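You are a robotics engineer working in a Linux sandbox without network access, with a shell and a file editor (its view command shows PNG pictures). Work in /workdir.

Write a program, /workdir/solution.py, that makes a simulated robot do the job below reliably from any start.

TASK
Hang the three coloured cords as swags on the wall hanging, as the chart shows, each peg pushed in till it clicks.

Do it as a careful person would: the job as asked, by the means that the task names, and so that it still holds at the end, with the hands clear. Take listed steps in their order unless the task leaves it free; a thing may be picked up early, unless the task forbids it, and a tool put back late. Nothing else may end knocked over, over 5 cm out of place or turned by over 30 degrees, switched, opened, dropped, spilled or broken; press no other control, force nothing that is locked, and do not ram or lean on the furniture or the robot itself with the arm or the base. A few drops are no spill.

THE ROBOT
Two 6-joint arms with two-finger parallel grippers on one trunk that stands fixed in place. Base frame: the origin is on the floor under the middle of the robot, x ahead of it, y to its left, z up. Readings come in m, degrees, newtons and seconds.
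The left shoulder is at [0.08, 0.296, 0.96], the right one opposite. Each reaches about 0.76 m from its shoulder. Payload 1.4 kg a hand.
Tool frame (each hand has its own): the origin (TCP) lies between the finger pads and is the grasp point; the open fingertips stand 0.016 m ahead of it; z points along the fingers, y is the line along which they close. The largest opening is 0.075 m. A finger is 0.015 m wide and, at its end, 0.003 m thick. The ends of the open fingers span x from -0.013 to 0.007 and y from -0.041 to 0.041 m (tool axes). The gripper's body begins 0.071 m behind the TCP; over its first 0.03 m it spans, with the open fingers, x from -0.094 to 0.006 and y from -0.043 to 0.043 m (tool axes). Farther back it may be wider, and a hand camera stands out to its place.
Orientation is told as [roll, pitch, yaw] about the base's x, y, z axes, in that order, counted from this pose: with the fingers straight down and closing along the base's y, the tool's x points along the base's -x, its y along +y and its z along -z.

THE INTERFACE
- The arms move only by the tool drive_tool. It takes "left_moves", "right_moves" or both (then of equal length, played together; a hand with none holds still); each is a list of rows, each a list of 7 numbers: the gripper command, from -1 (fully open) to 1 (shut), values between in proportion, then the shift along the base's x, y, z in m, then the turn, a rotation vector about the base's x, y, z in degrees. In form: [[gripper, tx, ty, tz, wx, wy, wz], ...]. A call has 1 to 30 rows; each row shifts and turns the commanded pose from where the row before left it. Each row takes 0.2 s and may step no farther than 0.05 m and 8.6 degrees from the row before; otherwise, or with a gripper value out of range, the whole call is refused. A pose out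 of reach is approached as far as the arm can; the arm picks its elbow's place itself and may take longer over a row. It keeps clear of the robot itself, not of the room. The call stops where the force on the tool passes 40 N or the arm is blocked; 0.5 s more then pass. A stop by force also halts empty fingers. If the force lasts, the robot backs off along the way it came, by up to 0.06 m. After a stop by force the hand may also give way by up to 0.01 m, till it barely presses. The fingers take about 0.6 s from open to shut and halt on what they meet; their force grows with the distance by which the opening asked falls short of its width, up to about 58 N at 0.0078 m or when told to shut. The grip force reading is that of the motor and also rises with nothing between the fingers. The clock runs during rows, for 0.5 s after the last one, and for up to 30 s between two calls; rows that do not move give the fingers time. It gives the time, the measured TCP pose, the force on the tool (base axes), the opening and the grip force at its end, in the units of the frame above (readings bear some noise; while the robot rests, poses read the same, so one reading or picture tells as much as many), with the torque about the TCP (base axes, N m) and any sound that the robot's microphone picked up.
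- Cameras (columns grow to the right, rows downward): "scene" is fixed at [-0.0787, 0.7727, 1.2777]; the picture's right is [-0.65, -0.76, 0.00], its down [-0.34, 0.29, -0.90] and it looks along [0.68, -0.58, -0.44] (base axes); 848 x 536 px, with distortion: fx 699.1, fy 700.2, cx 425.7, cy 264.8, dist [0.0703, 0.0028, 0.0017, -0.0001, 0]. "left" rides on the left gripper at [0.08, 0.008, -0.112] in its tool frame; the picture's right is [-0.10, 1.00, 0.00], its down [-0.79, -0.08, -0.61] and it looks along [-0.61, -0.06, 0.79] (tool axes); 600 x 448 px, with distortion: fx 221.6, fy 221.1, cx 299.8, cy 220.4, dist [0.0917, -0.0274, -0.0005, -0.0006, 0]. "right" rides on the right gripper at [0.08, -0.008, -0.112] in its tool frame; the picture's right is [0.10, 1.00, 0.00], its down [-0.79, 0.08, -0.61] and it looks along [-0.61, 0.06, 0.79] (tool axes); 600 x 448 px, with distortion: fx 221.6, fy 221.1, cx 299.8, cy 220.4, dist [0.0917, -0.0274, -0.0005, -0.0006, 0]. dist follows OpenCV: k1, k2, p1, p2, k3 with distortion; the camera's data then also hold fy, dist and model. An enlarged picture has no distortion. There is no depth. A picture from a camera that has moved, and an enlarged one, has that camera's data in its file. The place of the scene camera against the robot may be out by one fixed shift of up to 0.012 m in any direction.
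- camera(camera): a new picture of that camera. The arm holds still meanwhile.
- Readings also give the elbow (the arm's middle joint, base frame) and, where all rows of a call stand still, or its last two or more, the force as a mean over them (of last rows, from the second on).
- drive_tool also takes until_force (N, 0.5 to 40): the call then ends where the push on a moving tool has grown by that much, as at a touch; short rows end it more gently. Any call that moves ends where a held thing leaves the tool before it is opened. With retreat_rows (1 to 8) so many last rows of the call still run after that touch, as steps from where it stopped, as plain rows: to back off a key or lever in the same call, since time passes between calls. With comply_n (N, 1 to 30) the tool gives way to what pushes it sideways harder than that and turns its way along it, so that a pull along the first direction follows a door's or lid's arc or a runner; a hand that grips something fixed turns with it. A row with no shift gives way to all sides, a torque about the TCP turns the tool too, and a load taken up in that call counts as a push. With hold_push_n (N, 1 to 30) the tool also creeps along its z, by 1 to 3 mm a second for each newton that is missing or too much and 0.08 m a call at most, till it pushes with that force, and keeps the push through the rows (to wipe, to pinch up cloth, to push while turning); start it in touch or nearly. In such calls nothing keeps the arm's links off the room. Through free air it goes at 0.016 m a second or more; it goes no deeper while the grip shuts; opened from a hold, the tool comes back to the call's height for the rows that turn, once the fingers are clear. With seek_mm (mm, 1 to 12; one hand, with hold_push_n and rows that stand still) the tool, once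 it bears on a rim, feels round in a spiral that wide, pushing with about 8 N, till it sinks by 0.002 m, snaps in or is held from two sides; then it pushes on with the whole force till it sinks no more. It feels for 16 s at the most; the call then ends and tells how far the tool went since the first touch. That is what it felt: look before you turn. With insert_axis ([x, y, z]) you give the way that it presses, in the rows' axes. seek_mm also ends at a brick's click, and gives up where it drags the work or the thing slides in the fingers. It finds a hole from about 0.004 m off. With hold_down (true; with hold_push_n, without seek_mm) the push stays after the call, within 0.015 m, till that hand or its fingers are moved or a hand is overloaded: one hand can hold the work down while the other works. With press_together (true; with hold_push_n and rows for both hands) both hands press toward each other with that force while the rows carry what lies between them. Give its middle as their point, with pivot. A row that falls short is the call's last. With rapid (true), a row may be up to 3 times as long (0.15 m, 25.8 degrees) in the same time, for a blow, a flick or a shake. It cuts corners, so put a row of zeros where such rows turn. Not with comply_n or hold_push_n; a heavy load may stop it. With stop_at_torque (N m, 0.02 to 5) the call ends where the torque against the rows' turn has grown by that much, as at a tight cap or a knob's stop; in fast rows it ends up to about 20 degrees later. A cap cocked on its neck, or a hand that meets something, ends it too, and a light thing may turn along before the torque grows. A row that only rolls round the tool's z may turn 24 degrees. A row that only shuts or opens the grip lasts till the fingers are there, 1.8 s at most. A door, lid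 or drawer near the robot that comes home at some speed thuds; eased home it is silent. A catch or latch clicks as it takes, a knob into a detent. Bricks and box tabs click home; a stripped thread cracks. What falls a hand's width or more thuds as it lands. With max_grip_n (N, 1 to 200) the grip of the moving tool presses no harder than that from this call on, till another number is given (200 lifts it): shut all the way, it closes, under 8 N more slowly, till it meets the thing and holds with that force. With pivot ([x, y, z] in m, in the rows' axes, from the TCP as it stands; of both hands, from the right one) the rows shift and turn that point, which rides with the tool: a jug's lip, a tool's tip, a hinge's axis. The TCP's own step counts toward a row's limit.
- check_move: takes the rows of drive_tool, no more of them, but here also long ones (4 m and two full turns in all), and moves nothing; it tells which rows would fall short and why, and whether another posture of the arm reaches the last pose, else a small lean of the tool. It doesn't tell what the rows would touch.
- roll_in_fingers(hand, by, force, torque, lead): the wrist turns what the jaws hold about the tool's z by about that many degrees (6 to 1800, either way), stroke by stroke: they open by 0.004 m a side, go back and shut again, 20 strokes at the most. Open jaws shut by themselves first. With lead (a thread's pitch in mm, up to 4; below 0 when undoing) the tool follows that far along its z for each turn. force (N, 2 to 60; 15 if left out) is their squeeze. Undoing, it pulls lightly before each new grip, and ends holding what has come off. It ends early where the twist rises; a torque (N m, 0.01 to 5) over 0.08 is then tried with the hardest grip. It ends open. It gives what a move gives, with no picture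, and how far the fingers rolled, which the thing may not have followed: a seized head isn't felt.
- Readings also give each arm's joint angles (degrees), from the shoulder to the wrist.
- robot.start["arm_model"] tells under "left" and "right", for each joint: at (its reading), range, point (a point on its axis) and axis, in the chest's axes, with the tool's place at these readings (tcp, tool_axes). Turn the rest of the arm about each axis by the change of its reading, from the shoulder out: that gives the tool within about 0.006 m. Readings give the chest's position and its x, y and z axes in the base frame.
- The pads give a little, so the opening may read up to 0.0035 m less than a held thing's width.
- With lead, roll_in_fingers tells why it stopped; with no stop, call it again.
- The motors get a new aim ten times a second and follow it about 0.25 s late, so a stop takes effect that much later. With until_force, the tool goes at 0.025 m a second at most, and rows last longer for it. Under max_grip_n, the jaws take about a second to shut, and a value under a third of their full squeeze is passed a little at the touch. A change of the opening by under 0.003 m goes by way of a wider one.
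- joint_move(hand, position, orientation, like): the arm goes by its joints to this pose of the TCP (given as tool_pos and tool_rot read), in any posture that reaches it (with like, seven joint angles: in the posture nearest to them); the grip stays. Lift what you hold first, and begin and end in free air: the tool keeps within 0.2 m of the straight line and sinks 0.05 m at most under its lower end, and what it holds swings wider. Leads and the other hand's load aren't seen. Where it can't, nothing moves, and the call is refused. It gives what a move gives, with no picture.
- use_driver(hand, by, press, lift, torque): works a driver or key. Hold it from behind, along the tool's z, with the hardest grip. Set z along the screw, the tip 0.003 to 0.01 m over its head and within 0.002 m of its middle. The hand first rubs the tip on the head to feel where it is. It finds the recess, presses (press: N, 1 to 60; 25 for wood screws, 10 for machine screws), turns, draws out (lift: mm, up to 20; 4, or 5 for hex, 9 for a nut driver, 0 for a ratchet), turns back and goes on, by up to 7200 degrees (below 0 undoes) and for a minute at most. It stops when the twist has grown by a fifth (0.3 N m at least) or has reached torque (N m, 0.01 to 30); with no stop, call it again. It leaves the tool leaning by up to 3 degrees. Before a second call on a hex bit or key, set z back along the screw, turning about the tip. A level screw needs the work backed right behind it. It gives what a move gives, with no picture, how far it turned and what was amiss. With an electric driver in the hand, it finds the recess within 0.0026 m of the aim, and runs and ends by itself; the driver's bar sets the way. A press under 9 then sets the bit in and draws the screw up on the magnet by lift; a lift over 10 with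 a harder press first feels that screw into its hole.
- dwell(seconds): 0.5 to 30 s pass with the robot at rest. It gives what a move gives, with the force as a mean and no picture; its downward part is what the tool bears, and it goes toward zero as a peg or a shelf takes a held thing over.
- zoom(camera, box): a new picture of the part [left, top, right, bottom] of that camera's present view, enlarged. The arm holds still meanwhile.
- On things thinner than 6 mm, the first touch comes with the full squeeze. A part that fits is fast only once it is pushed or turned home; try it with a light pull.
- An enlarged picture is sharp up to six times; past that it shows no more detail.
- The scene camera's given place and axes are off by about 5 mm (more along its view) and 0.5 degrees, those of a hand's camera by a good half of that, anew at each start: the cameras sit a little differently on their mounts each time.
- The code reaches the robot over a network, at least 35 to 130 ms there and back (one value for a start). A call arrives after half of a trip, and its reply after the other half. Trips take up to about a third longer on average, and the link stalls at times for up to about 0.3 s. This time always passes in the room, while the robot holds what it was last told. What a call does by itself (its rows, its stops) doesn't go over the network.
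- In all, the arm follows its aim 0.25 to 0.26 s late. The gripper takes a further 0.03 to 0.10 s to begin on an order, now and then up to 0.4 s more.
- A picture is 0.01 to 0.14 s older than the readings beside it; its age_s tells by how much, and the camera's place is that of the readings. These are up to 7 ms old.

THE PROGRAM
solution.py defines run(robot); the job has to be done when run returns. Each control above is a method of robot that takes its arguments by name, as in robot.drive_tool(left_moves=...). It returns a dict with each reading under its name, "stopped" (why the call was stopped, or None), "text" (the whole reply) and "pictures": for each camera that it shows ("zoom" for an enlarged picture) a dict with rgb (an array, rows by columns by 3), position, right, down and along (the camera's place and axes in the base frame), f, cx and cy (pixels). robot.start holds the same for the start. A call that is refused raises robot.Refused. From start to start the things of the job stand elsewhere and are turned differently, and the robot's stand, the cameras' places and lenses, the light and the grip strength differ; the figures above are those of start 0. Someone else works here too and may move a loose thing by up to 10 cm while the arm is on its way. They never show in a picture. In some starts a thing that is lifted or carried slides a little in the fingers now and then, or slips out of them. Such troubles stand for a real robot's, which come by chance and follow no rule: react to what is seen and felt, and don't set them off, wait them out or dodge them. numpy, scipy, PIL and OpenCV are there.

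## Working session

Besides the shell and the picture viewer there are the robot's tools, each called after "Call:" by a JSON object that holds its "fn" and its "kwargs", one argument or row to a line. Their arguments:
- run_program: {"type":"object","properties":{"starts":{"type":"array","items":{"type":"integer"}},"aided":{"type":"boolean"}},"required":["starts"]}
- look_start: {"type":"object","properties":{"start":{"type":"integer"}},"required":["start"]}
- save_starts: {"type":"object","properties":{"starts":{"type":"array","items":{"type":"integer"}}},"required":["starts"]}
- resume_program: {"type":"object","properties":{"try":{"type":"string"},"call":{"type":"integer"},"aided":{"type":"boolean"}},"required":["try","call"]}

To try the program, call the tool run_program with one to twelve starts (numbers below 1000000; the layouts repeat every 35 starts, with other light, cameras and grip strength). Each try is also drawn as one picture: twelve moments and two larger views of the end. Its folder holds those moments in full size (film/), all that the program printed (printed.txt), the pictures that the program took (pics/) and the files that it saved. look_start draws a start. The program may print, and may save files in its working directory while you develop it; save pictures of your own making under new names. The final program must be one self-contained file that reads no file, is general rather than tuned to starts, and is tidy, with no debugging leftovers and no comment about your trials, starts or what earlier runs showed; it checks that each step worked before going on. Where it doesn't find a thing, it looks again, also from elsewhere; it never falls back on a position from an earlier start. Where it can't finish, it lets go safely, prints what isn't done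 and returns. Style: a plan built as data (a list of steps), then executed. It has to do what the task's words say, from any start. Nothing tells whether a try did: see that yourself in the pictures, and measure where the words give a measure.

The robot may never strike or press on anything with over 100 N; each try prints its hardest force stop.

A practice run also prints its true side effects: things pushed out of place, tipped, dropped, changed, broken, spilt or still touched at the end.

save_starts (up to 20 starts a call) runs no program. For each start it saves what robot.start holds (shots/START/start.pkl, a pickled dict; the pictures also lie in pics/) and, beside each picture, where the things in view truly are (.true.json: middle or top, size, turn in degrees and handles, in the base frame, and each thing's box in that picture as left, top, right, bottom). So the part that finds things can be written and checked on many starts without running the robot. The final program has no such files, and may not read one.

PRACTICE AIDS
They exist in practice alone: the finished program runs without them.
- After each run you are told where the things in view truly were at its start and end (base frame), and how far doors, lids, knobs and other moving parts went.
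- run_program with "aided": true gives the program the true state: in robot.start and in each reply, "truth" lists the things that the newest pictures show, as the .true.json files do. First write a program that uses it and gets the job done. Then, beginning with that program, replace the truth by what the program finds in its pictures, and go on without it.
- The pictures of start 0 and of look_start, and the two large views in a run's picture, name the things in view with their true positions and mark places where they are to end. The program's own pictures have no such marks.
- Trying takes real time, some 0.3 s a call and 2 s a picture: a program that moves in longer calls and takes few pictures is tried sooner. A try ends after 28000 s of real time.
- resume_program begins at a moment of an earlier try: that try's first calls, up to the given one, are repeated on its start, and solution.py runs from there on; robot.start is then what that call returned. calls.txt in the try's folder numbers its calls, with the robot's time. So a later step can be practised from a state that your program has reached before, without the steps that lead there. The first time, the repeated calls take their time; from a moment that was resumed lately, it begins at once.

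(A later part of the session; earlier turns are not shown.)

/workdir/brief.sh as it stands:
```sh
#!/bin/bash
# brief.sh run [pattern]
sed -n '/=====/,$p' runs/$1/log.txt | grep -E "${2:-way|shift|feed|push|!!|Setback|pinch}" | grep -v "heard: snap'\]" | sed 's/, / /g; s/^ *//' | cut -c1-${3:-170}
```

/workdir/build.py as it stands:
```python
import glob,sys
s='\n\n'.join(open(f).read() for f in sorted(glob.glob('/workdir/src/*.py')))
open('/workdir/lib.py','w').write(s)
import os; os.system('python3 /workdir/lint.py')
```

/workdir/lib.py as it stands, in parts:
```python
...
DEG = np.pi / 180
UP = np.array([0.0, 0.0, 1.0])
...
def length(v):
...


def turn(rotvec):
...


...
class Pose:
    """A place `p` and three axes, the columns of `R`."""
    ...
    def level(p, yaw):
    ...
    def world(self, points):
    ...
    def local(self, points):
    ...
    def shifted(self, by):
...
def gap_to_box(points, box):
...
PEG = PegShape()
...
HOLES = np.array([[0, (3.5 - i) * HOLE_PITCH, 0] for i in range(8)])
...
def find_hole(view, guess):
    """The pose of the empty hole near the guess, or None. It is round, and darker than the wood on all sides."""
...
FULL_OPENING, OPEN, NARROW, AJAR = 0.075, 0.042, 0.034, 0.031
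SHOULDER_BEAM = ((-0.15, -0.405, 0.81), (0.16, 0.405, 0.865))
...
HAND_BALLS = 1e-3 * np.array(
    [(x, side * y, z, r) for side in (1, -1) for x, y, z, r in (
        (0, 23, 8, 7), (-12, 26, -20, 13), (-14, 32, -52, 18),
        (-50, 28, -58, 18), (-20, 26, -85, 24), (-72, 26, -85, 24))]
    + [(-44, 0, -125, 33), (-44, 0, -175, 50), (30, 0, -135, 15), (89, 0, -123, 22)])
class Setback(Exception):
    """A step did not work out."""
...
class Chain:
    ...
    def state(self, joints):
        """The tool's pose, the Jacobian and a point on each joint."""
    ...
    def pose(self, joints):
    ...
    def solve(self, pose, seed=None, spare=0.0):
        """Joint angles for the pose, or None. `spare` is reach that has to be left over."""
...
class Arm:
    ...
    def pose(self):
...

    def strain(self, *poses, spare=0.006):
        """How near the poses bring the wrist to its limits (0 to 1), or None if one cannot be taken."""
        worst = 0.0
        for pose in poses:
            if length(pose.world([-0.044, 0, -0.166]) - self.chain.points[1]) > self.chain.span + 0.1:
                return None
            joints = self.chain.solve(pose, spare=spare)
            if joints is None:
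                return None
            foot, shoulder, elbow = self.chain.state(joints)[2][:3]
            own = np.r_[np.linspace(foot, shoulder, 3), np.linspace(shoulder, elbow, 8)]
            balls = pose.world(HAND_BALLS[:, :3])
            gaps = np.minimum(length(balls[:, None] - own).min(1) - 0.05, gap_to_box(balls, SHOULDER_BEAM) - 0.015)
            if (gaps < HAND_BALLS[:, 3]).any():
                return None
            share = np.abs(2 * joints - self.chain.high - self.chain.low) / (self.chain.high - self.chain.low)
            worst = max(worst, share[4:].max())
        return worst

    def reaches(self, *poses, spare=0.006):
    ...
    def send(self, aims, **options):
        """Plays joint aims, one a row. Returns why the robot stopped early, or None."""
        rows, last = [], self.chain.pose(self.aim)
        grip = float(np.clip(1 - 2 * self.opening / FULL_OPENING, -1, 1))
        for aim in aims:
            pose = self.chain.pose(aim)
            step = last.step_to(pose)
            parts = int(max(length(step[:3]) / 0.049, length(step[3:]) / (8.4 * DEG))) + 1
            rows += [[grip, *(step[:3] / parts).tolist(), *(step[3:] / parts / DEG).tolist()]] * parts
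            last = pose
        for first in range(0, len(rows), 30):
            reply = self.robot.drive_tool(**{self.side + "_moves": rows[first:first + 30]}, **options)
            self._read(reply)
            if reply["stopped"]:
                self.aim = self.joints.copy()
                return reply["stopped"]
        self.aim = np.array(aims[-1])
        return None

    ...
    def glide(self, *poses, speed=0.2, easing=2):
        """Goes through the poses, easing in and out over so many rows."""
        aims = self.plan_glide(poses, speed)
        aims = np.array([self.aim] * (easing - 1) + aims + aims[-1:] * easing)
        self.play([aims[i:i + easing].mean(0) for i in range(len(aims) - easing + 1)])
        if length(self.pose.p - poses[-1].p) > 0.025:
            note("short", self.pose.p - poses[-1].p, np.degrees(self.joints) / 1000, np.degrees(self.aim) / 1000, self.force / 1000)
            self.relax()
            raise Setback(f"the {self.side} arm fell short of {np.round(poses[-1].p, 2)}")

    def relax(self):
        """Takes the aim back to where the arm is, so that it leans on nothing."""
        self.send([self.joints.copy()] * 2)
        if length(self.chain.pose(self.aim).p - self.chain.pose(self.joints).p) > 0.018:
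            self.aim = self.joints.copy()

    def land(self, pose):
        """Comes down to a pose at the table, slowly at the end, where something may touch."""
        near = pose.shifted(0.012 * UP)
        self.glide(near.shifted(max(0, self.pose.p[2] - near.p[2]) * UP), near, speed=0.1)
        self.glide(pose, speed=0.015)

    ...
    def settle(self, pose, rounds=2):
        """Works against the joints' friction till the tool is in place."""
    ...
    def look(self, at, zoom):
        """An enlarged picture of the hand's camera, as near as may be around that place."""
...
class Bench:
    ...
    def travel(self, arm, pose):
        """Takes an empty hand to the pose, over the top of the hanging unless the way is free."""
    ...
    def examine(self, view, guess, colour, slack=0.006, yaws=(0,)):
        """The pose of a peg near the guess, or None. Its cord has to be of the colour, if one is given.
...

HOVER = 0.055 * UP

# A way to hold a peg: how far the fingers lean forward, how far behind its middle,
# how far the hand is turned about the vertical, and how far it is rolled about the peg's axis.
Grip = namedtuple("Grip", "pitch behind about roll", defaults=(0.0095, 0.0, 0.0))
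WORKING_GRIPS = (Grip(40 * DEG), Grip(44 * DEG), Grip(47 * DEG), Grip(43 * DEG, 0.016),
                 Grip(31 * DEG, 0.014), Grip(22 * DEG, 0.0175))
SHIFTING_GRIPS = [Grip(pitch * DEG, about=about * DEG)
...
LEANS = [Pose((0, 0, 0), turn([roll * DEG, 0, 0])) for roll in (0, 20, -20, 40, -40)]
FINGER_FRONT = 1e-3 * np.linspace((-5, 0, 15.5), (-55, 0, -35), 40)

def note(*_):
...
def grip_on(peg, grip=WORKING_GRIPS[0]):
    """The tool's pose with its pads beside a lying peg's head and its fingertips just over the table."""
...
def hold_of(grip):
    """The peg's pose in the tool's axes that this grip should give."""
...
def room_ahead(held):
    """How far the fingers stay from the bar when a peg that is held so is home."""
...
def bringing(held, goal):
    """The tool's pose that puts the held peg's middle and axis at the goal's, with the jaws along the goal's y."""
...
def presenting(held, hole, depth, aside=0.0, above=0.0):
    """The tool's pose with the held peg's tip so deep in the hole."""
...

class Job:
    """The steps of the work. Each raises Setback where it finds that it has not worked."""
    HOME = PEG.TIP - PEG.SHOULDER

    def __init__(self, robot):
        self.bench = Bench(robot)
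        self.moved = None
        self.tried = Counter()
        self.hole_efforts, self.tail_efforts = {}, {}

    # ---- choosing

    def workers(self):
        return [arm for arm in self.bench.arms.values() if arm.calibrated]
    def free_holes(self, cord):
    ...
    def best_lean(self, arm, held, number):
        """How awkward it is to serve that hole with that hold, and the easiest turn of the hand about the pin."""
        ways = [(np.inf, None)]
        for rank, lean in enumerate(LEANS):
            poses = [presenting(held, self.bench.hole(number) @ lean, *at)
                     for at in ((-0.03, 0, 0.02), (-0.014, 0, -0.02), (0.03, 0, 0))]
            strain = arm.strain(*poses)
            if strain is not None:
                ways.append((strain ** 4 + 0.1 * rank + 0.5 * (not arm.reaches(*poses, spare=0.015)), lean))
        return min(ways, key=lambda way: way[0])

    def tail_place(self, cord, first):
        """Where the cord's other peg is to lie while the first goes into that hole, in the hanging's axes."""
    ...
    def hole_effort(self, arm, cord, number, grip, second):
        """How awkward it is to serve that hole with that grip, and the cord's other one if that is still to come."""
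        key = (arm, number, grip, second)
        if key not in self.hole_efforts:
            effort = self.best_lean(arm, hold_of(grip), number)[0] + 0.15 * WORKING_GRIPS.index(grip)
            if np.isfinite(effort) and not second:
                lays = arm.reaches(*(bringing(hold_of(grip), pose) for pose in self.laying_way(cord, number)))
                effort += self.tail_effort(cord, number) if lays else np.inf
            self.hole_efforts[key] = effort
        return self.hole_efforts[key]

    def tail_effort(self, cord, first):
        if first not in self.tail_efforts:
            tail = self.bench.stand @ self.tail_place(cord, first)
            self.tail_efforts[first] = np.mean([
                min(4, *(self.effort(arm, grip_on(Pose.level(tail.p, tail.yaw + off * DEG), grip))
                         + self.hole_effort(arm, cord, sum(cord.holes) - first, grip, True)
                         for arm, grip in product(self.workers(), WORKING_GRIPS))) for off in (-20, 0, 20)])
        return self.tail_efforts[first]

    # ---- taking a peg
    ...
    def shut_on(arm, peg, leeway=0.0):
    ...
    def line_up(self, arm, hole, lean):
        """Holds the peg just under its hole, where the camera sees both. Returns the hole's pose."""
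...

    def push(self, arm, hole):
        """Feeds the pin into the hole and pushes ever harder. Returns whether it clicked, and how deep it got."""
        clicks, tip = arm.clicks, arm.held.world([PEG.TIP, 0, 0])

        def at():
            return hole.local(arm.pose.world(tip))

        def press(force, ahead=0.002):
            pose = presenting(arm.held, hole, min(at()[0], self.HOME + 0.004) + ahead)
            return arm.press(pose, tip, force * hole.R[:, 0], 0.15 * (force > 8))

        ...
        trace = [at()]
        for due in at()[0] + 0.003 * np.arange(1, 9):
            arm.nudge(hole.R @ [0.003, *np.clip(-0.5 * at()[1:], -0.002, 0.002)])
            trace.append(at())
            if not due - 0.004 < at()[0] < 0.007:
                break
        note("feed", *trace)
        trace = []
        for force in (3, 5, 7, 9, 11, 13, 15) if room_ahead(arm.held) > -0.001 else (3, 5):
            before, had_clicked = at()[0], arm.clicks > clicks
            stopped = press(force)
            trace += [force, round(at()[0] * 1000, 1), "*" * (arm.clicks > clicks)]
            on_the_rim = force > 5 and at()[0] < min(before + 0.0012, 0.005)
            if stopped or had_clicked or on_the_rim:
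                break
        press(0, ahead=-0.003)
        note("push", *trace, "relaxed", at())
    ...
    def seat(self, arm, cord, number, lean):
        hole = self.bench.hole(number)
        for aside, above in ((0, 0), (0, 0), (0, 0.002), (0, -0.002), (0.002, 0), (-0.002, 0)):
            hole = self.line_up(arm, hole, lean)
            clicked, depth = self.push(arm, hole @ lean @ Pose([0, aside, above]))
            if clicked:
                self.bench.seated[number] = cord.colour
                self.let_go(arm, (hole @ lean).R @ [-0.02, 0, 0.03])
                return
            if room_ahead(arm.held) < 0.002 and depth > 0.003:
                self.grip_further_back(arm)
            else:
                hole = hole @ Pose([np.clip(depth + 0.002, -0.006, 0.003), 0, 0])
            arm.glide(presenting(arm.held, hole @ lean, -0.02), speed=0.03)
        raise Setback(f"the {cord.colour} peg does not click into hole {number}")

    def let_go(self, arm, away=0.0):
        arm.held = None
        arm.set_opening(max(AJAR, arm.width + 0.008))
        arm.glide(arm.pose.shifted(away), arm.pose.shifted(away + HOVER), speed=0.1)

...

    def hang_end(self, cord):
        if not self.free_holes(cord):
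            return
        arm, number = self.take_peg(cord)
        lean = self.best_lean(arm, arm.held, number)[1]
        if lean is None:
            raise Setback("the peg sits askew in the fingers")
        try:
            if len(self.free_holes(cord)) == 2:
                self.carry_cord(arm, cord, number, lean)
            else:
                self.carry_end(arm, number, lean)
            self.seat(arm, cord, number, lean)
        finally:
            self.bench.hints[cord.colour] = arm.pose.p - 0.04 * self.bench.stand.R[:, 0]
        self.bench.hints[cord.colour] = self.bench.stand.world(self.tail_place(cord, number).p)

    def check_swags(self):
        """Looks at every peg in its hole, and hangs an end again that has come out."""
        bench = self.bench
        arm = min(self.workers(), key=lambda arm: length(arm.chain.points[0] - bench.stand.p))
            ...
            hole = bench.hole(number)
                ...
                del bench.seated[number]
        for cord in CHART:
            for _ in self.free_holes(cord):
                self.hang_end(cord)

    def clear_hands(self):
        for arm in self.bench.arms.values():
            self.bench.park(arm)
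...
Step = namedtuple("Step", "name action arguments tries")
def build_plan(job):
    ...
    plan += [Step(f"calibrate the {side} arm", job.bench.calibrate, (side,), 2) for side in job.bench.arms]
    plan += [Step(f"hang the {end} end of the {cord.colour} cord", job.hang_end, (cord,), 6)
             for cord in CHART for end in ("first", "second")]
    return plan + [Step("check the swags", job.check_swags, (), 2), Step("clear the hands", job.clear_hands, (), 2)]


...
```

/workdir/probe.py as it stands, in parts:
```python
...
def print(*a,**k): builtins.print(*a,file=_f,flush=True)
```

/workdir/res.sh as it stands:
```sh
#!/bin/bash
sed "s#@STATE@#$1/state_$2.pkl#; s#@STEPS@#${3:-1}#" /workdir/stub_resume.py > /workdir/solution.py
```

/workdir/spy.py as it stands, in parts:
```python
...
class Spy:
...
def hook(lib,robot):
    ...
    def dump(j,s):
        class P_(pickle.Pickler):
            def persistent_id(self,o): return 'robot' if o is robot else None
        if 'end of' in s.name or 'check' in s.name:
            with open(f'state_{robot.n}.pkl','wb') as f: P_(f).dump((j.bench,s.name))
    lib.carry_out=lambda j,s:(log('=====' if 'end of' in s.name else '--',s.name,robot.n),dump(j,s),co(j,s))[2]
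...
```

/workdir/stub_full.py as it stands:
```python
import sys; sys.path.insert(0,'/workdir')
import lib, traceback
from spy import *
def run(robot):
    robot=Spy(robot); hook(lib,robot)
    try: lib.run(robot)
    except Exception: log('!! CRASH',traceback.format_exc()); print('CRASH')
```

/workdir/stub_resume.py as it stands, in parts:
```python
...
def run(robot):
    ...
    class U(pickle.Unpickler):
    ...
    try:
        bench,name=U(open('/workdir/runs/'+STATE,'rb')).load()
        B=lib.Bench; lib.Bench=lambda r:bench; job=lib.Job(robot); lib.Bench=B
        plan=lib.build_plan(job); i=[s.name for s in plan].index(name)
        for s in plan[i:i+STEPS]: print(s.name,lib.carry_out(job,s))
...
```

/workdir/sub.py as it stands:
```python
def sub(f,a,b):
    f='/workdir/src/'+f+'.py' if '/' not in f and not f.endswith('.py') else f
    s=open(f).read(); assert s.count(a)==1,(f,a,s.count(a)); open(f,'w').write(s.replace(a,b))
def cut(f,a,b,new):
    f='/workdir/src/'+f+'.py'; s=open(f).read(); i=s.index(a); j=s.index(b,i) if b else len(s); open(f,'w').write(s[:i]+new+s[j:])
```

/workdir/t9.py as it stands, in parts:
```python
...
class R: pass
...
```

```bash
cd /workdir && cp lib.py backup_029.py && cp -r src src_029 && cat > e3.py <<'EOF'
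from sub import *
sub('g_arm','''    def strain(self, *poses, spare=0.006):
        """How near the poses bring the wrist to its limits (0 to 1), or None if one cannot be taken."""
''','''    def strain(self, *poses, spare=0.006, girth=0.05):
        """How near the poses bring the wrist to its limits (0 to 1), or None if one cannot be taken.

        The hand has to stay `girth` away from the middle of its own upper arm.
        """
''')
sub('g_arm','''            foot, shoulder, elbow = self.chain.state(joints)[2][:3]
            own = np.r_[np.linspace(foot, shoulder, 3), np.linspace(shoulder, elbow, 8)]
            balls = pose.world(HAND_BALLS[:, :3])
            gaps = np.minimum(length(balls[:, None] - own).min(1) - 0.05, gap_to_box(balls, SHOULDER_BEAM) - 0.015)
''','''            as_read, _, (foot, shoulder, elbow, *_) = self.chain.state(joints - self.bias)
            own = np.r_[np.linspace(foot, shoulder, 3), np.linspace(shoulder, elbow, 8)]
            balls = as_read.world(HAND_BALLS[:, :3])
            gaps = np.minimum(length(balls[:, None] - own).min(1) - girth, gap_to_box(balls, SHOULDER_BEAM) - 0.015)
''')
sub('g_arm','''            if reply["stopped"]:
                self.aim''','''            if reply["stopped"] or "out of reach" in reply["text"]:
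                self.aim''')
cut('g_arm','''            self.relax()
''','''    def land(''','''            self.send([self.joints.copy()] * 2)
            raise Setback(f"the {self.side} arm fell short of {np.round(poses[-1].p, 2)}")

''')
sub('i_job','Grip(31 * DEG, 0.014), Grip(22 * DEG, 0.0175))','Grip(31 * DEG, 0.014), Grip(22 * DEG, 0.0175), Grip(17 * DEG, 0.0185))')
sub('i_job','''            strain = arm.strain(*poses)
            if strain is not None:
                ways.append((strain ** 4 + 0.1 * rank + 0.5 * (not arm.reaches(*poses, spare=0.015)), lean))
''','''            for cramped, (spare, girth) in enumerate(((0.015, 0.05), (0.006, 0.05), (0.006, 0.044), (0.006, 0.038))):
                strain = arm.strain(*poses, spare=spare, girth=girth)
                if strain is not None:
                    ways.append((strain ** 4 + 0.1 * rank + 0.5 * cramped, lean))
                    break
''')
sub('i_job','key = (arm, number, grip, second)','key = (arm, cord, number, grip, second)')
sub('i_job','''        if first not in self.tail_efforts:''','''        if (cord, first) not in self.tail_efforts:''')
sub('i_job','''self.tail_efforts[first] = np.mean([
                min(4, *(self.effort(arm, grip_on(Pose.level(tail.p, tail.yaw + off * DEG), grip))
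                         + self.hole_effort(arm, cord, sum(cord.holes) - first, grip, True)
                         for arm, grip in product(self.workers(), WORKING_GRIPS))) for off in (-20, 0, 20)])
        return self.tail_efforts[first]
''','''self.tail_efforts[cord, first] = np.mean([
                min(NO_ROOM, *(self.effort(arm, grip_on(Pose.level(tail.p, tail.yaw + off * DEG), grip))
                               + self.hole_effort(arm, cord, sum(cord.holes) - first, grip, True)
                               for arm, grip in product(self.workers(), WORKING_GRIPS))) for off in (-20, 0, 20)])
        return self.tail_efforts[cord, first]

    def mover(self, cord, *numbers):
        """How awkward it is to serve all these holes with one hold, and the easiest arm and grip for it."""
        return min(((sum(self.hole_effort(arm, cord, number, grip, True) for number in numbers), arm, grip)
                    for arm, grip in product(self.workers(), WORKING_GRIPS)), key=lambda way: way[0])

    def staging_effort(self, staged, cord):
        """How awkward it is to hang the cord in other holes first, and to move it over from there."""
        moves = moves_over(staged, cord)
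        effort = sum(1 + self.mover(cord, *move)[0] / 2 for move in moves) if moves else np.inf
        if np.isfinite(effort):
            tails = min(self.tail_effort(staged, first) for first in staged.holes)
            effort += 3 * tails if tails < NO_ROOM else np.inf
        note("staging", staged.holes, round(effort, 2))
        return effort
''')
sub('i_job','HOVER = 0.055 * UP\n','HOVER = 0.055 * UP\nNO_ROOM = 4.0\n')
sub('i_job','''class Job:
''','''def moves_over(staged, cord):
    """The moves (from, to) that take its pegs to their own holes without crossing or stretching the cord."""
    for first, second in ((0, 1), (1, 0)):
        if 0 < (second - first) * (staged.holes[second] - cord.holes[first]) <= np.ptp(cord.holes):
            moves = [(staged.holes[end], cord.holes[end]) for end in (first, second)]
            return [(spare, own) for spare, own in moves if spare != own]
    return []


class Job:
''')
sub('i_job','''        self.moved = None
''','''        self.staged = {cord: cord for cord in CHART}
        self.clicked = set()
        self.moved = None
''')
sub('i_job','''    def push(self, arm, hole):
        """Feeds the pin into the hole and pushes ever harder. Returns whether it clicked, and how deep it got."""
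''','''    def push(self, arm, hole, forces):
        """Feeds the pin into the hole and pushes ever harder. Returns whether it clicked, and how deep it got."""
''')
sub('i_job','''        for force in (3, 5, 7, 9, 11, 13, 15) if room_ahead(arm.held) > -0.001 else (3, 5):''','''        for force in forces if room_ahead(arm.held) > -0.001 else forces[:2]:''')
sub('i_job','''    HOME = PEG.TIP - PEG.SHOULDER
''','''    HOME = PEG.TIP - PEG.SHOULDER
    # Pushes in newtons: those that click a peg home, and those that leave it loose, short of the catch.
    FIRM, LIGHT = (3, 5, 7, 9, 11, 13, 15), (3, 5, 6, 6)
''')
sub('i_job','''        hole = self.bench.hole(number)
        for aside, above in ((0, 0), (0, 0), (0, 0.002), (0, -0.002), (0.002, 0), (-0.002, 0)):
            hole = self.line_up(arm, hole, lean)
            clicked, depth = self.push(arm, hole @ lean @ Pose([0, aside, above]))
            if clicked:
''','''        """Pushes the held peg in till it clicks; in a spare hole it is left loose."""
        hole = self.bench.hole(number)
        spare = all(number not in one.holes for one in CHART if one.colour == cord.colour)
        for aside, above in ((0, 0), (0, 0), (0, 0.002), (0, -0.002), (0.002, 0), (-0.002, 0)):
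            hole = self.line_up(arm, hole, lean)
            clicked, depth = self.push(arm, hole @ lean @ Pose([0, aside, above]), self.LIGHT if spare else self.FIRM)
            if clicked or (spare and depth > 0.006):
''')
sub('i_job','        self.clicked = set()\n','')
sub('i_job','''    def let_go(self, arm, away=0.0):''','''    def draw_out(self, arm, cord, number, grip):
        """Grips the peg that waits loose in a spare hole, and pulls it out."""
        bench, hold = self.bench, hold_of(grip)
        hole = bench.hole(number) @ self.best_lean(arm, hold, number)[1]
        peg = hole @ Pose([-0.012, 0, 0])
        arm.opening = NARROW
        bench.travel(arm, bringing(hold, peg @ Pose(0.045 * UP)))
        for above in (0.025, 0.0, 0.0):
            view = arm.look(peg.p, 4)
            seen = bench.examine(view, peg, cord.colour)
            if seen is None and above:
                if find_hole(view, hole):
                    del bench.seated[number]
                raise Setback(f"the {cord.colour} peg does not show in hole {number}")
            peg = Pose((seen or peg).p, hole.R)
            tool = bringing(hold, peg @ Pose(above * UP))
            arm.glide(tool, speed=0.03)
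            arm.settle(tool)
            note("at the waiting peg", hole.local(peg.p), tool.local(arm.pose.p))
        self.shut_on(arm, peg)
        del bench.seated[number]
        arm.glide(arm.pose.shifted(-0.024 * hole.R[:, 0]), speed=0.02)

    def let_go(self, arm, away=0.0):''')
sub('i_job','''    def hang_end(self, cord):
        if not self.free_holes(cord):
''','''    def choose_holes(self, cord):
        """Where no hand has room for the cord before its own holes, it is first hung loosely in spare ones."""
        if all(self.tail_effort(cord, first) == NO_ROOM for first in cord.holes):
            free = [number for number in range(1, len(HOLES) + 1) if number not in self.bench.seated]
            self.staged[cord] = min([cord] + [cord._replace(holes=pair) for pair in combinations(free, 2)],
                                    key=lambda staged: self.staging_effort(staged, cord))

    def hang_end(self, cord):
        cord = self.staged[cord]
        if not self.free_holes(cord):
''')
sub('i_job','''    def check_swags(self):''','''    def finish_cord(self, cord):
        """Hangs any end that is still loose, and moves the pegs in spare holes over to their own."""
        for _ in cord.holes:
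            self.hang_end(cord)
        for spare, own in moves_over(self.staged[cord], cord):
            _, arm, grip = self.mover(cord, spare, own)
            note("move over", spare, own, round(grip.pitch / DEG))
            self.draw_out(arm, cord, spare, grip)
            lean = self.best_lean(arm, hold_of(grip), own)[1]
            over = 0.03 * UP * any((number - spare) * (own - number) > 0 for number in self.bench.seated)
            arm.glide(arm.pose.shifted(over), presenting(arm.held, self.bench.hole(own) @ lean, -0.012).shifted(over),
                      speed=0.05)
            self.seat(arm, cord, own, lean)
            self.staged[cord] = cord._replace(holes=tuple(own if n == spare else n for n in self.staged[cord].holes))

    def check_swags(self):''')
sub('i_job','''            for _ in self.free_holes(cord):
                self.hang_end(cord)
''','''            self.finish_cord(cord)
''')
sub('i_job','''    plan += [Step(f"hang the {end} end of the {cord.colour} cord", job.hang_end, (cord,), 6)
             for cord in CHART for end in ("first", "second")]
''','''    for cord in CHART:
        plan += [Step(f"choose holes for the {cord.colour} cord", job.choose_holes, (cord,), 1),
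                 Step(f"hang the first end of the {cord.colour} cord", job.hang_end, (cord,), 4),
                 Step(f"hang the second end of the {cord.colour} cord", job.hang_end, (cord,), 4),
                 Step(f"finish the {cord.colour} cord", job.finish_cord, (cord,), 4)]
''')
sub('spy.py',"if 'end of' in s.name or 'check' in s.name:","if 'cord' in s.name or 'check' in s.name:")
sub('spy.py',"with open(f'state_{robot.n}.pkl','wb') as f: P_(f).dump((j.bench,s.name))","if not os.path.exists(f'state_{robot.n}.pkl'):\n              with open(f'state_{robot.n}.pkl','wb') as f: P_(f).dump((j.bench,s.name,j.staged))")
sub('stub_resume.py',"bench,name=U(","bench,name,staged=U(")
sub('stub_resume.py',"lib.Bench=B\n","lib.Bench=B; job.staged=staged\n")
EOF
python3 e3.py && python3 build.py && cat > t13.py <<'EOF'
from t9 import *
import lib,time
lib.note=lambda *a:print(*a,end='; ') if np.isfinite(a[-1]) else 0
for g in WORKING_GRIPS[-3:]: print(round(g.pitch/DEG),[(round(float(e),1),l and LEANS.index(l)) for n in range(1,9) for e,l in [j.best_lean(a,hold_of(g),n)]])
for c in CHART:
    t=time.time(); j.choose_holes(c); s=j.staged[c]; print('\n',s,round(time.time()-t),[round(j.tail_effort(s,f),2) for f in s.holes],[round(j.tail_effort(c,f),2) for f in c.holes],[(m,round(j.mover(c,*m)[2].pitch/DEG)) for m in moves_over(s,c)])
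    print([[round(float(j.hole_effort(a,s,f,g,False)),1) for g in WORKING_GRIPS] for f in s.holes])
    for n in c.holes: b.seated[n]=c.colour
EOF
python3 t13.py
```

```text
31 [(inf, None), (inf, None), (inf, None), (inf, None), (0.1, 1), (0.0, 0), (0.1, 0), (0.1, 0)]
22 [(inf, None), (inf, None), (inf, None), (0.1, 1), (0.0, 0), (0.0, 0), (0.0, 0), (0.1, 0)]
17 [(0.2, 2), (inf, None), (0.1, 1), (0.0, 0), (0.0, 0), (0.0, 0), (0.0, 0), (0.1, 0)]
staging (1, 6) 8.94; staging (1, 7) 7.1; staging (1, 8) 8.82; staging (3, 6) 10.79; staging (3, 7) 8.85; staging (3, 8) 10.67; 
 Cord(colour='orange', holes=(1, 7), length=0.2) 13 [np.float64(4.0), np.float64(1.76)] [np.float64(4.0), np.float64(4.0)] [((7, 4), 22)]
[[inf, inf, inf, inf, inf, inf, inf], [1.8, 2.0, 2.1, 2.3, 2.4, 2.5, 2.7]]

 Cord(colour='green', holes=(5, 8), length=0.2) 1 [np.float64(4.0), np.float64(2.01)] [np.float64(4.0), np.float64(2.01)] []
[[4.2, inf, inf, inf, 4.7, 4.8, 4.9], [2.1, 2.2, 2.4, 2.5, 2.7, 2.8, 3.0]]

 Cord(colour='yellow', holes=(2, 7), length=0.3) 4 [np.float64(4.0), np.float64(4.0)] [np.float64(4.0), np.float64(4.0)] []
[[inf, inf, inf, inf, inf, inf, inf], [4.1, 4.2, inf, inf, 4.7, inf, inf]]
```

```bash
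cd /workdir && cat > t14.py <<'EOF'
from t9 import *
for p in (17,14):
 h=hold_of(Grip(p*DEG,.0185))
 for n in (1,2):
  for r in (-30,-20,-10,0,10,20,30,40):
    l=Pose((0,0,0),turn([r*DEG,0,0])); out=[]
    for at in ((-0.03,0,0.02),(-0.014,0,0.02),(-0.014,0,-0.02),(0.03,0,0)):
        pose=presenting(h,b.hole(n)@l,*at); joints=a.chain.solve(pose,spare=.006)
        if joints is None: out.append('IK'); continue
        foot,sh,el=a.chain.state(joints)[2][:3]; balls=pose.world(HAND_BALLS[:,:3])
        own=np.r_[np.linspace(foot, sh, 3), np.linspace(sh, el, 8)]
        g1=(length(balls[:,None]-own).min(1)-HAND_BALLS[:,3]); g3=gap_to_box(balls,SHOULDER_BEAM)-HAND_BALLS[:,3]
        out.append(f'{g1.min()*1e3:.0f}/{g3.min()*1e3:.0f}({g3.argmin()})')
    if (n==1 and r<=0) or (n==2 and r>=0): print(p,n,r,*out)
EOF
python3 t14.py
```

```text
17 1 -30 78/35(6) 85/45(15) 84/9(15) 111/40(15)
17 1 -20 60/31(6) 68/45(6) 73/15(15) 100/40(15)
17 1 -10 43/29(6) 53/43(6) 63/19(15) 90/40(15)
17 1 0 28/25(7) 40/40(7) 55/20(15) 83/40(15)
17 2 0 14/28(0) 29/42(1) 45/20(15) 77/40(15)
17 2 10 20/26(0) 34/41(1) 48/19(15) 79/39(15)
17 2 20 33/25(0) 45/41(0) 54/15(15) 85/34(15)
17 2 30 50/24(0) 59/40(0) 63/9(15) 94/30(15)
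17 2 40 68/25(0) 76/32(15) 73/1(15) 104/26(15)
14 1 -30 81/35(6) 89/48(6) 87/15(15) 115/48(15)
14 1 -20 63/31(6) 72/45(6) 76/21(15) 104/48(15)
14 1 -10 46/29(6) 56/43(6) 65/25(15) 94/47(15)
14 1 0 31/27(7) 43/42(7) 57/26(15) 86/46(15)
14 2 0 17/28(0) 33/43(0) 48/26(15) 80/46(15)
14 2 10 24/26(0) 38/42(0) 50/25(15) 82/44(15)
14 2 20 37/25(0) 49/41(0) 57/21(15) 89/41(15)
14 2 30 53/24(0) 63/40(0) 66/14(15) 97/37(15)
14 2 40 71/25(0) 80/38(15) 76/6(15) 108/34(15)
```

```bash
cd /workdir && cat > e4.py <<'EOF'
from sub import *
cut('i_job','''        for rank, lean in enumerate(LEANS):
''','''        return min(ways, key=lambda way: way[0])

    def tail_place''','''        for rank, lean in enumerate(LEANS):
            for cost, way, margins in ((0, AMPLE_WAY, {"spare": 0.015}), (0.5, AMPLE_WAY, {}),
                                       (1.5, CRAMPED_WAY, {"girth": 0.04})):
                strain = arm.strain(*(presenting(held, self.bench.hole(number) @ lean, *at) for at in way), **margins)
                if strain is not None:
                    ways.append((strain ** 4 + 0.1 * rank + cost, lean))
                    break
''')
sub('i_job','FINGER_FRONT = ','''# Places of the pin's tip (depth, aside, above) that a hand has to reach to serve a hole.
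AMPLE_WAY = ((-0.03, 0, 0.02), (-0.014, 0, -0.02), (0.03, 0, 0))
CRAMPED_WAY = ((-0.014, 0, 0.02), (-0.014, 0, -0.012), (0.03, 0, 0))
FINGER_FRONT = ''')
sub('i_job','Grip(17 * DEG, 0.0185)','Grip(15 * DEG, 0.0195)')
sub('i_job','''            self.staged[cord] = min([cord] + [cord._replace(holes=pair) for pair in combinations(free, 2)],
''','''            pairs = [pair for pair in combinations(free, 2) if np.ptp(pair) <= np.ptp(cord.holes)]
            self.staged[cord] = min([cord] + [cord._replace(holes=pair) for pair in pairs],
''')
EOF
python3 e4.py && python3 build.py && python3 t13.py | sed 's/np.float64//g'
```

```text
31 [(inf, None), (inf, None), (inf, None), (inf, None), (0.1, 1), (0.0, 0), (0.1, 0), (0.1, 0)]
22 [(inf, None), (inf, None), (1.5, 0), (0.1, 1), (0.0, 0), (0.0, 0), (0.0, 0), (0.1, 0)]
15 [(0.2, 2), (1.6, 1), (0.1, 1), (0.0, 0), (0.0, 0), (0.0, 0), (0.0, 0), (0.1, 0)]
staging (3, 6) 10.73; 
 Cord(colour='orange', holes=(3, 6), length=0.2) 10 [(4.0), (2.28)] [(4.0), (4.0)] [((6, 4), 22), ((3, 1), 15)]
[[inf, inf, inf, inf, inf, inf, inf], [2.3, 2.5, 2.6, 2.8, 2.9, 3.1, 3.2]]

 Cord(colour='green', holes=(5, 8), length=0.2) 1 [(4.0), (2.01)] [(4.0), (2.01)] []
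[[4.2, 6.1, inf, 6.4, 4.7, 4.8, 4.9], [2.1, 2.2, 2.4, 2.5, 2.7, 2.8, 3.0]]
staging (3, 7) 13.3; staging (6, 7) 3.75; 
 Cord(colour='yellow', holes=(6, 7), length=0.3) 6 [(0.35), (2.22)] [(4.0), (4.0)] [((6, 2), 15)]
[[0.4, 0.5, 0.7, 0.8, 1.0, 1.1, 1.3], [2.3, 2.4, inf, inf, 2.9, inf, inf]]
```

```bash
cd /workdir && cp stub_full.py solution.py
```

```text
(no output)
```

Call:
{"fn": "run_program", "kwargs": {
  "starts": [80,10,45],
  "aided": true
}}

```text
start 80: the program ran to its end; ended at 1123 s after 722 calls; force stops 1, the hardest at 40 N; side effects: none; picture: runs/032_start80/film.png
truly, at the start (base frame, m): orange swag cord middle [0.124, 0.624, 0.725]; orange cord peg middle [0.094, 0.7, 0.73], turned -9.0 degrees; orange cord peg middle [0.177, 0.687, 0.73], turned -9.0 degrees; green swag cord middle [0.595, 0.215, 0.725]; green cord peg middle [0.651, 0.273, 0.73], turned -12.0 degrees; yellow swag cord middle [0.512, 0.108, 0.724]; yellow cord peg middle [0.472, 0.213, 0.73], turned -17.0 degrees; yellow cord peg middle [0.602, 0.173, 0.73], turned -17.0 degrees
truly, at the end (base frame, m): orange swag cord middle [0.21, 0.414, 0.812]; orange cord peg middle [0.204, 0.506, 0.824], turned -47.0 degrees; orange cord peg middle [0.301, 0.416, 0.825], turned -45.0 degrees; green swag cord middle [0.334, 0.298, 0.81]; green cord peg middle [0.332, 0.385, 0.825], turned -45.0 degrees; green cord peg middle [0.425, 0.292, 0.825], turned -45.0 degrees; yellow swag cord middle [0.314, 0.277, 0.804]; yellow cord peg middle [0.362, 0.353, 0.825], turned -45.0 degrees; yellow cord peg middle [0.394, 0.323, 0.825], turned -45.0 degrees; swag chart middle [0.508, 0.611, 0.822], turned -57.0 degrees
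truly, parts that move: brown kit mailer left inner wall turns from 90 (shut) to 0 (open) degrees: 0 at the start, 0 to 0 on the way, 0 at the end; brown kit mailer left wall top turns from 90 (shut) to 0 (open) degrees: 0 at the start, 0 to 0 on the way, 0 at the end; brown kit mailer left outer wall turns from 90 (shut) to 0 (open) degrees: -0 at the start, -0 to -0 on the way, -0 at the end; brown kit mailer left front ear turns from 90 (shut) to 0 (open) degrees: -0 at the start, -0 to -0 on the way, -0 at the end; brown kit mailer left back ear turns from 90 (shut) to 0 (open) degrees: 0 at the start, 0 to 0 on the way, 0 at the end; brown kit mailer left lid wing turns from 90 (shut) to 0 (open) degrees: 0 at the start, 0 to 0 on the way, 0 at the end
calibrate the right arm: the right arm fell short of [0.19 0.29 0.98]
calibrate the right arm: the right arm fell short of [0.19 0.29 0.98]
hang the first end of the orange cord: the left arm fell short of [0.25 0.4  1.02]
finish the orange cord: the left arm fell short of [0.15 0.46 0.84]
finish the orange cord: no loose orange peg is to be seen
finish the orange cord: no loose orange peg is to be seen
finish the orange cord: no loose orange peg is to be seen
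finish the yellow cord: stopped in row 11 (left hand): the force on the tool passed its limit at 40 N (the rea
finish the yellow cord: no loose yellow peg is to be seen
finish the yellow cord: no loose yellow peg is to be seen
finish the yellow cord: no loose yellow peg is to be seen
check the swags: no loose orange peg is to be seen
check the swags: no loose orange peg is to be seen
Not done: the orange peg is not in hole 1; the yellow peg is not in hole 2

start 10: the program ran to its end; ended at 1634 s after 881 calls; force stops 0; side effects: swag orange a on the floor; swag orange b on the floor; picture: runs/032_start10/film.png
truly, at the start (base frame, m): orange swag cord middle [0.124, 0.624, 0.725]; orange cord peg middle [0.094, 0.7, 0.73], turned -9.0 degrees; orange cord peg middle [0.177, 0.687, 0.73], turned -9.0 degrees; green swag cord middle [0.595, 0.215, 0.725]; green cord peg middle [0.569, 0.291, 0.73], turned -12.0 degrees; green cord peg middle [0.651, 0.273, 0.73], turned -12.0 degrees; yellow swag cord middle [0.512, 0.109, 0.724]; yellow cord peg middle [0.472, 0.213, 0.73], turned -17.0 degrees; yellow cord peg middle [0.602, 0.173, 0.73], turned -17.0 degrees; brown kit mailer left front ear middle [0.735, -0.136, 0.721], turned to -0.0 degrees (shut 90.0, open 0.0)
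truly, at the end (base frame, m): orange swag cord middle [0.127, 0.271, 0.005]; orange cord peg middle [0.206, 0.193, 0.01], turned -144.0 degrees; orange cord peg middle [0.025, 0.246, 0.01], turned 125.0 degrees; green swag cord middle [0.337, 0.295, 0.811]; green cord peg middle [0.332, 0.385, 0.825], turned -44.0 degrees; green cord peg middle [0.425, 0.292, 0.825], turned -44.0 degrees; yellow swag cord middle [0.285, 0.303, 0.762]; yellow cord peg middle [0.394, 0.323, 0.825], turned 135.0 degrees; yellow cord peg middle [0.215, 0.422, 0.73], turned -165.0 degrees; swag chart middle [0.508, 0.611, 0.822], turned -57.0 degrees
truly, parts that move: brown kit mailer left front ear turns from 90 (shut) to 0 (open) degrees: -0 at the start, -0 to -0 on the way, -0 at the end; brown kit mailer left inner wall turns from 90 (shut) to 0 (open) degrees: 0 at the start, 0 to 0 on the way, 0 at the end; brown kit mailer left wall top turns from 90 (shut) to 0 (open) degrees: 0 at the start, 0 to 0 on the way, 0 at the end; brown kit mailer left outer wall turns from 90 (shut) to 0 (open) degrees: -0 at the start, -0 to -0 on the way, -0 at the end; brown kit mailer left back ear turns from 90 (shut) to 0 (open) degrees: 0 at the start, 0 to 0 on the way, 0 at the end
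hang the first end of the orange cord: the left arm fell short of [0.25 0.4  1.02]
hang the first end of the orange cord: no loose orange peg is to be seen
hang the first end of the orange cord: no loose orange peg is to be seen
hang the first end of the orange cord: no loose orange peg is to be seen
hang the second end of the orange cord: no loose orange peg is to be seen
hang the second end of the orange cord: no loose orange peg is to be seen
hang the second end of the orange cord: no loose orange peg is to be seen
hang the second end of the orange cord: no loose orange peg is to be seen
finish the orange cord: no loose orange peg is to be seen
finish the orange cord: no loose orange peg is to be seen
finish the orange cord: no loose orange peg is to be seen
finish the orange cord: no loose orange peg is to be seen
hang the first end of the yellow cord: the left arm fell short of [0.2  0.43 0.83]
hang the first end of the yellow cord: the left arm fell short of [0.1  0.51 0.82]
hang the first end of the yellow cord: the left arm fell short of [0.11 0.47 0.98]
hang the second end of the yellow cord: the left arm fell short of [0.2  0.42 0.85]
hang the second end of the yellow cord: the yellow cord lies where no hand gets at it
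hang the second end of the yellow cord: the yellow cord lies where no hand gets at it
hang the second end of the yellow cord: the yellow cord lies where no hand gets at it
finish the yellow cord: the yellow cord lies where no hand gets at it
finish the yellow cord: the yellow cord lies where no hand gets at it
finish the yellow cord: the yellow cord lies where no hand gets at it
finish the yellow cord: the yellow cord lies where no hand gets at it
check the swags: no loose orange peg is to be seen
check the swags: no loose orange peg is to be seen
Not done: the orange peg is not in hole 1; the orange peg is not in hole 4; the yellow peg is not in hole 2

start 45: the program ran to its end; ended at 852 s after 585 calls; force stops 0; side effects: none; picture: runs/032_start45/film.png
truly, at the start (base frame, m): orange swag cord middle [0.124, 0.624, 0.725]; orange cord peg middle [0.094, 0.7, 0.73], turned -9.0 degrees; orange cord peg middle [0.177, 0.687, 0.73], turned -9.0 degrees; green swag cord middle [0.595, 0.215, 0.725]; green cord peg middle [0.569, 0.291, 0.73], turned -12.0 degrees; green cord peg middle [0.651, 0.273, 0.73], turned -12.0 degrees; yellow swag cord middle [0.512, 0.109, 0.724]; yellow cord peg middle [0.472, 0.213, 0.73], turned -17.0 degrees; yellow cord peg middle [0.602, 0.173, 0.73], turned -17.0 degrees; swag chart middle [0.508, 0.611, 0.822], turned -57.0 degrees; brown kit mailer left front ear middle [0.735, -0.136, 0.721], turned to -0.0 degrees (shut 90.0, open 0.0)
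truly, at the end (base frame, m): orange swag cord middle [0.207, 0.42, 0.816]; orange cord peg middle [0.3, 0.416, 0.825], turned -45.0 degrees; orange cord peg middle [0.207, 0.51, 0.825], turned 135.0 degrees; green swag cord middle [0.333, 0.297, 0.812]; green cord peg middle [0.332, 0.385, 0.825], turned -45.0 degrees; green cord peg middle [0.425, 0.292, 0.825], turned -45.0 degrees; yellow swag cord middle [0.262, 0.349, 0.816]; yellow cord peg middle [0.236, 0.476, 0.825], turned -44.0 degrees; yellow cord peg middle [0.394, 0.323, 0.825], turned -45.0 degrees; swag chart middle [0.508, 0.611, 0.822], turned -57.0 degrees
truly, parts that move: brown kit mailer left front ear turns from 90 (shut) to 0 (open) degrees: -0 at the start, -0 to -0 on the way, -0 at the end; brown kit mailer left inner wall turns from 90 (shut) to 0 (open) degrees: 0 at the start, 0 to 0 on the way, 0 at the end; brown kit mailer left wall top turns from 90 (shut) to 0 (open) degrees: 0 at the start, 0 to 0 on the way, 0 at the end; brown kit mailer left back ear turns from 90 (shut) to 0 (open) degrees: 0 at the start, 0 to 0 on the way, 0 at the end; brown kit mailer left outer wall turns from 90 (shut) to 0 (open) degrees: -0 at the start, -0 to -0 on the way, -0 at the end
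hang the first end of the orange cord: the left arm fell short of [0.25 0.4  1.02]
finish the yellow cord: the left arm fell short of [0.19 0.43 0.84]
finish the yellow cord: no loose yellow peg is to be seen
finish the yellow cord: no loose yellow peg is to be seen
finish the yellow cord: no loose yellow peg is to be seen
check the swags: no loose yellow peg is to be seen
check the swags: no loose yellow peg is to be seen
Not done: the yellow peg is not in hole 2
```

```bash
cd /workdir && cp safe_028.py solution.py; for r in 032_start80 032_start45; do echo == $r; ./brief.sh $r 'way|shift|push|!!|short|move over|waiting' 200 | grep -v "no loose" | sed 's/drive_tool \[.left hand out of reach approached as far as the arm can://' | cut -c1-150; done
```

```text
== 032_start80
27 49s way 2.69 left 6 [105.1 304.4 -89.2] 82 40
!! 38  row 16 (row 16: the arm would meet the robot's body; short by 0.009 m and 0.0 degrees)"]
38 69s short [-91.7 92.0 -5.2] [-57.2 -61.1 144.6 35.8 98.2 -1.7] [-57.2 -61.1 144.6 35.8 98.2 -1.7] [-0.3 -0.4 -1.8]
!! PRINT 39 hang the first end of the orange cord: the left arm fell short of [0.25 0.4  1.02]
!! 40 drive_tool ['heard: thud']
47 81s way inf left 6 [-50.7 150.5 -91.6] 115 40
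47 81s shift left 6 [-50.7 150.5 -91.6] 115 [10.0 300.0 -91.6] 86 [0.0 0.0 0.0] -20 20
81 128s way inf left 6 [8.6 310.9 -89.8] 156 40
81 128s shift left 6 [8.6 310.9 -89.8] 156 [10.0 300.0 -89.8] 86 [0.0 0.0 0.0] -20 0
107 163s way 3.72 left 6 [11.8 304.1 -90.5] 120 31
138 217s push 3 10.0  5 14.2  6 17.1  6 17.7  relaxed [15.5 0.4 0.8]
143 222s way 1.56 left 3 [-78.4 37.0 -95.2] 104 15
172 262s push 3 12.3  5 16.0  6 18.1  6 18.4  relaxed [16.2 1.6 -0.9]
174 265s move over 6 4 22
179 271s at the waiting peg [-9.6 -1.8 -3.5] [0.0 2.1 0.3]
183 276s at the waiting peg [-9.6 -1.6 -4.0] [-0.7 1.4 1.3]
187 280s at the waiting peg [-9.3 -1.0 -3.8] [-1.2 1.3 -1.2]
209 310s push 3 10.8  5 15.5  7 18.2  9 23.2 * 11 23.6 * relaxed [19.9 0.3 -0.3]
211 313s move over 3 1 15
216 319s at the waiting peg [-7.5 0.0 -3.3] [-0.5 1.2 0.5]
220 324s at the waiting peg [-7.8 -0.5 -2.6] [-1.7 1.6 -0.8]
224 328s at the waiting peg [-7.6 -0.5 -2.6] [-0.3 0.1 -0.9]
247 365s push 3 8.8  5 9.6  7 10.6  9 18.8  11 20.9  13 21.8  15 23.0  relaxed [19.7 1.0 0.1]
253 372s short [21.4 27.6 1.3] [-74.6 -3.5 142.7 29.9 62.5 -32.5] [-76.0 -4.9 143.7 37.3 65.5 -33.7] [10.5 4.0 -11.2]
!! PRINT 254 finish the orange cord: the left arm fell short of [0.15 0.46 0.84]
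378 565s way 3.86 left 5 [92.6 -258.2 -96.0] 79 40
409 619s push 3 12.4  5 16.1  7 20.3 * 9 21.8 * relaxed [19.2 0.5 0.6]
414 625s way 1.12 left 8 [-89.4 -98.6 -96.7] -18 15
443 665s push 3 8.4  5 13.7  7 16.5  9 21.2 * 11 21.8 * relaxed [18.0 1.5 0.9]
449 679s way 2.07 left 6 [-33.6 -243.7 -96.2] 74 43
479 729s push 3 11.4  5 15.5  6 20.3  6 22.4 * relaxed [20.7 1.6 1.0]
484 735s way 1.5 left 7 [-118.0 -148.9 -96.1] 25 22
512 773s push 3 9.9  5 15.7  7 17.7  9 22.2 * 11 22.9 * relaxed [18.2 0.1 0.5]
514 776s move over 6 2 15
519 782s at the waiting peg [-5.3 -0.5 -2.7] [-1.4 0.8 -0.4]
523 787s at the waiting peg [-6.0 -1.9 -3.1] [-0.9 0.3 -0.5]
527 791s at the waiting peg [-5.5 -1.5 -3.3] [-1.2 0.6 -0.9]
!! 530 drive_tool ['stopped in row 11 (left hand): the force on the tool passed its limit at 40 N (the readings are from after the stop); the commande
!! PRINT 530 finish the yellow cord: stopped in row 11 (left hand): the force on the tool passed its limit at 40 N (the readings are from after the st
!! PRINT 722 Not done: the orange peg is not in hole 1; the yellow peg is not in hole 2
== 032_start45
29 51s way 2.52 left 6 [98.2 306.1 -87.0] 80 40
!! 39  row 16 (row 16: the arm would meet the robot's body; short by 0.005 m and 0.0 degrees)"]
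39 71s short [-86.5 92.5 -3.3] [-55.8 -61.6 146.7 32.2 98.1 -1.6] [-55.8 -61.6 146.7 32.2 98.1 -1.6] [0.2 0.4 0.0]
!! PRINT 40 hang the first end of the orange cord: the left arm fell short of [0.25 0.4  1.02]
!! 41 drive_tool ['heard: thud']
46 77s way inf left 3 [-29.5 249.7 -89.0] 88 40
46 77s shift left 6 [-14.2 220.9 -88.8] 115 [-30.0 300.0 -88.8] 84 [0.0 0.0 0.0] -20 50
74 116s way 3.19 left 6 [-54.0 313.7 -86.3] 64 31
105 162s push 3 10.5  5 13.0  6 14.4  6 14.5  relaxed [12.5 0.2 0.2]
110 167s way 1.82 left 3 [-97.5 9.4 -91.6] 113 15
139 207s push 3 10.1  5 12.6  6 13.3  6 13.6  relaxed [12.1 0.5 0.5]
141 210s move over 6 4 15
146 216s at the waiting peg [-12.4 -0.0 0.6] [0.3 -0.4 0.2]
149 219s at the waiting peg [-12.6 0.1 0.7] [-0.5 0.2 -0.6]
151 220s at the waiting peg [-11.9 1.3 0.7] [-0.2 -0.5 -0.4]
173 250s push 3 6.0  5 12.4  7 14.9  9 20.2 * 11 20.7 * relaxed [16.3 -0.2 -0.2]
175 253s move over 3 1 15
179 259s at the waiting peg [-12.1 2.5 0.2] [-0.3 -0.4 -1.2]
182 262s at the waiting peg [-12.0 3.6 0.2] [-0.3 -0.4 -0.6]
184 263s at the waiting peg [-11.9 3.9 0.3] [0.1 -0.7 -0.6]
211 299s push 3 6.5  5 12.1  7 14.8  9 16.6  11 20.2 * 13 20.9 * relaxed [16.8 -1.4 0.1]
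219 309s way 3.86 left 5 [91.0 -258.1 -94.0] 77 40
258 372s push 3 6.9  5 9.2  7 11.8  9 13.4  11 18.1 * 13 18.8 * relaxed [15.6 -1.0 1.4]
263 378s way 0.95 left 8 [-95.2 -106.2 -91.8] -17 15
293 418s push 3 6.4  5 12.0  7 14.7  9 20.1 * 11 20.9 * relaxed [15.8 -1.5 0.1]
299 434s way 2.03 left 6 [-34.5 -244.3 -92.5] 73 43
331 487s push 3 7.7  5 9.2  6 10.7  6 12.5  relaxed [10.4 -1.4 0.3]
336 493s way 0.81 left 7 [-125.0 -155.8 -92.3] 21 22
367 534s push 3 7.4  5 9.2  7 13.9  9 16.7  11 21.2 * 13 21.8 * relaxed [16.2 -1.7 0.2]
369 537s move over 6 2 15
374 543s at the waiting peg [-14.1 1.2 -0.2] [0.9 -1.4 -0.0]
378 548s at the waiting peg [-14.3 1.5 0.0] [0.1 -1.8 -0.5]
382 551s at the waiting peg [-13.8 1.8 -0.2] [-0.1 -0.1 -1.2]
410 592s push 3 5.5  5 7.4  7 12.3  9 16.3  11 17.0  13 17.6  15 18.2  relaxed [12.9 -1.1 1.7]
417 600s short [23.3 17.9 1.0] [-28.0 -5.2 145.2 27.8 113.0 7.1] [-27.0 -6.5 146.6 33.6 112.4 7.6] [4.8 7.2 -1.7]
!! PRINT 418 finish the yellow cord: the left arm fell short of [0.19 0.43 0.84]
!! PRINT 585 Not done: the yellow peg is not in hole 2
```

```bash
cd /workdir && grep -E '^(22[0-9]|23[0-9]) |^ +(22[5-9]|2[34][0-9]) ' runs/032_start80/log.txt | cut -c1-230; grep -E '^(38[0-9]|39[0-9]) |^ +(38[5-9]|39[0-9]|40[0-9]) ' runs/032_start45/log.txt | cut -c1-230; ls runs/032_start80/views | grep -E '^2[1-3].*png' | tr '\n' ' '; ls runs/032_start45/views | grep -E '^3[7-9].*png' | tr '\n' ' '
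```

```text
221 peg ([263.3, 439.7, 824.0], [45.9, 0.6]) moved [0.2, -0.1, -0.0] [-24.1, -0.6, -0.0] q 0.76 orange truth o [-2.7, -4.3, -1.0] 45.0 90
230 held ([183.3, 478.0, 813.4], [46.8, -0.8]) moved [-0.6, 0.0, -0.2] [1.3, 0.9, 1.0] q 0.6 orange truth o [-2.7, -4.0, 2.4] 47.0 89
   231 339s likeness (1.0, 1.0)
   231 339s hole [0.0, 1.7, 3.3]
   239 350s feed [-8.9, 1.3, 2.7] [-5.9, 0.7, 1.7] [-3.9, -0.1, 1.1] [-1.2, -0.9, 0.1] [1.5, -0.9, -0.3] [3.8, 0.1, -0.1] [7.7, 0.6, -0.7]
   247 365s push 3 8.8  5 9.6  7 10.6  9 18.8  11 20.9  13 21.8  15 23.0  relaxed [19.7, 1.0, 0.1]
388 held ([212.9, 453.7, 809.3], [43.7, 2.3]) moved [0.2, -0.1, -0.2] [-0.4, -2.4, 0.1] q 0.65 yellow truth y [-3.1, -4.3, 0.3] 45.0 92
   389 563s likeness (1.0, 1.0)
   389 563s hole [0.0, 3.6, 2.2]
392 held ([210.2, 454.7, 813.8], [44.5, -0.0]) moved [0.3, -0.1, -0.4] [0.3, -0.1, 0.2] q 0.67 yellow truth y [-2.8, -3.3, -0.2] 45.0 90
   393 565s likeness (1.0, 1.0)
   393 565s hole [-0.0, 0.1, -0.1]
   402 577s feed [-13.8, -0.7, 1.1] [-11.6, 0.0, 0.6] [-8.8, -0.3, -0.4] [-5.6, 0.1, -0.1] [-2.8, 0.1, 0.9] [0.2, 0.0, 0.9] [2.5, -0.4, 0.1] [2.6, 0.1, -0.5]
213.png 217.png 221.png 230.png 231.png 371.png 375.png 379.png 388.png 389.png 392.png 393.png 
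```

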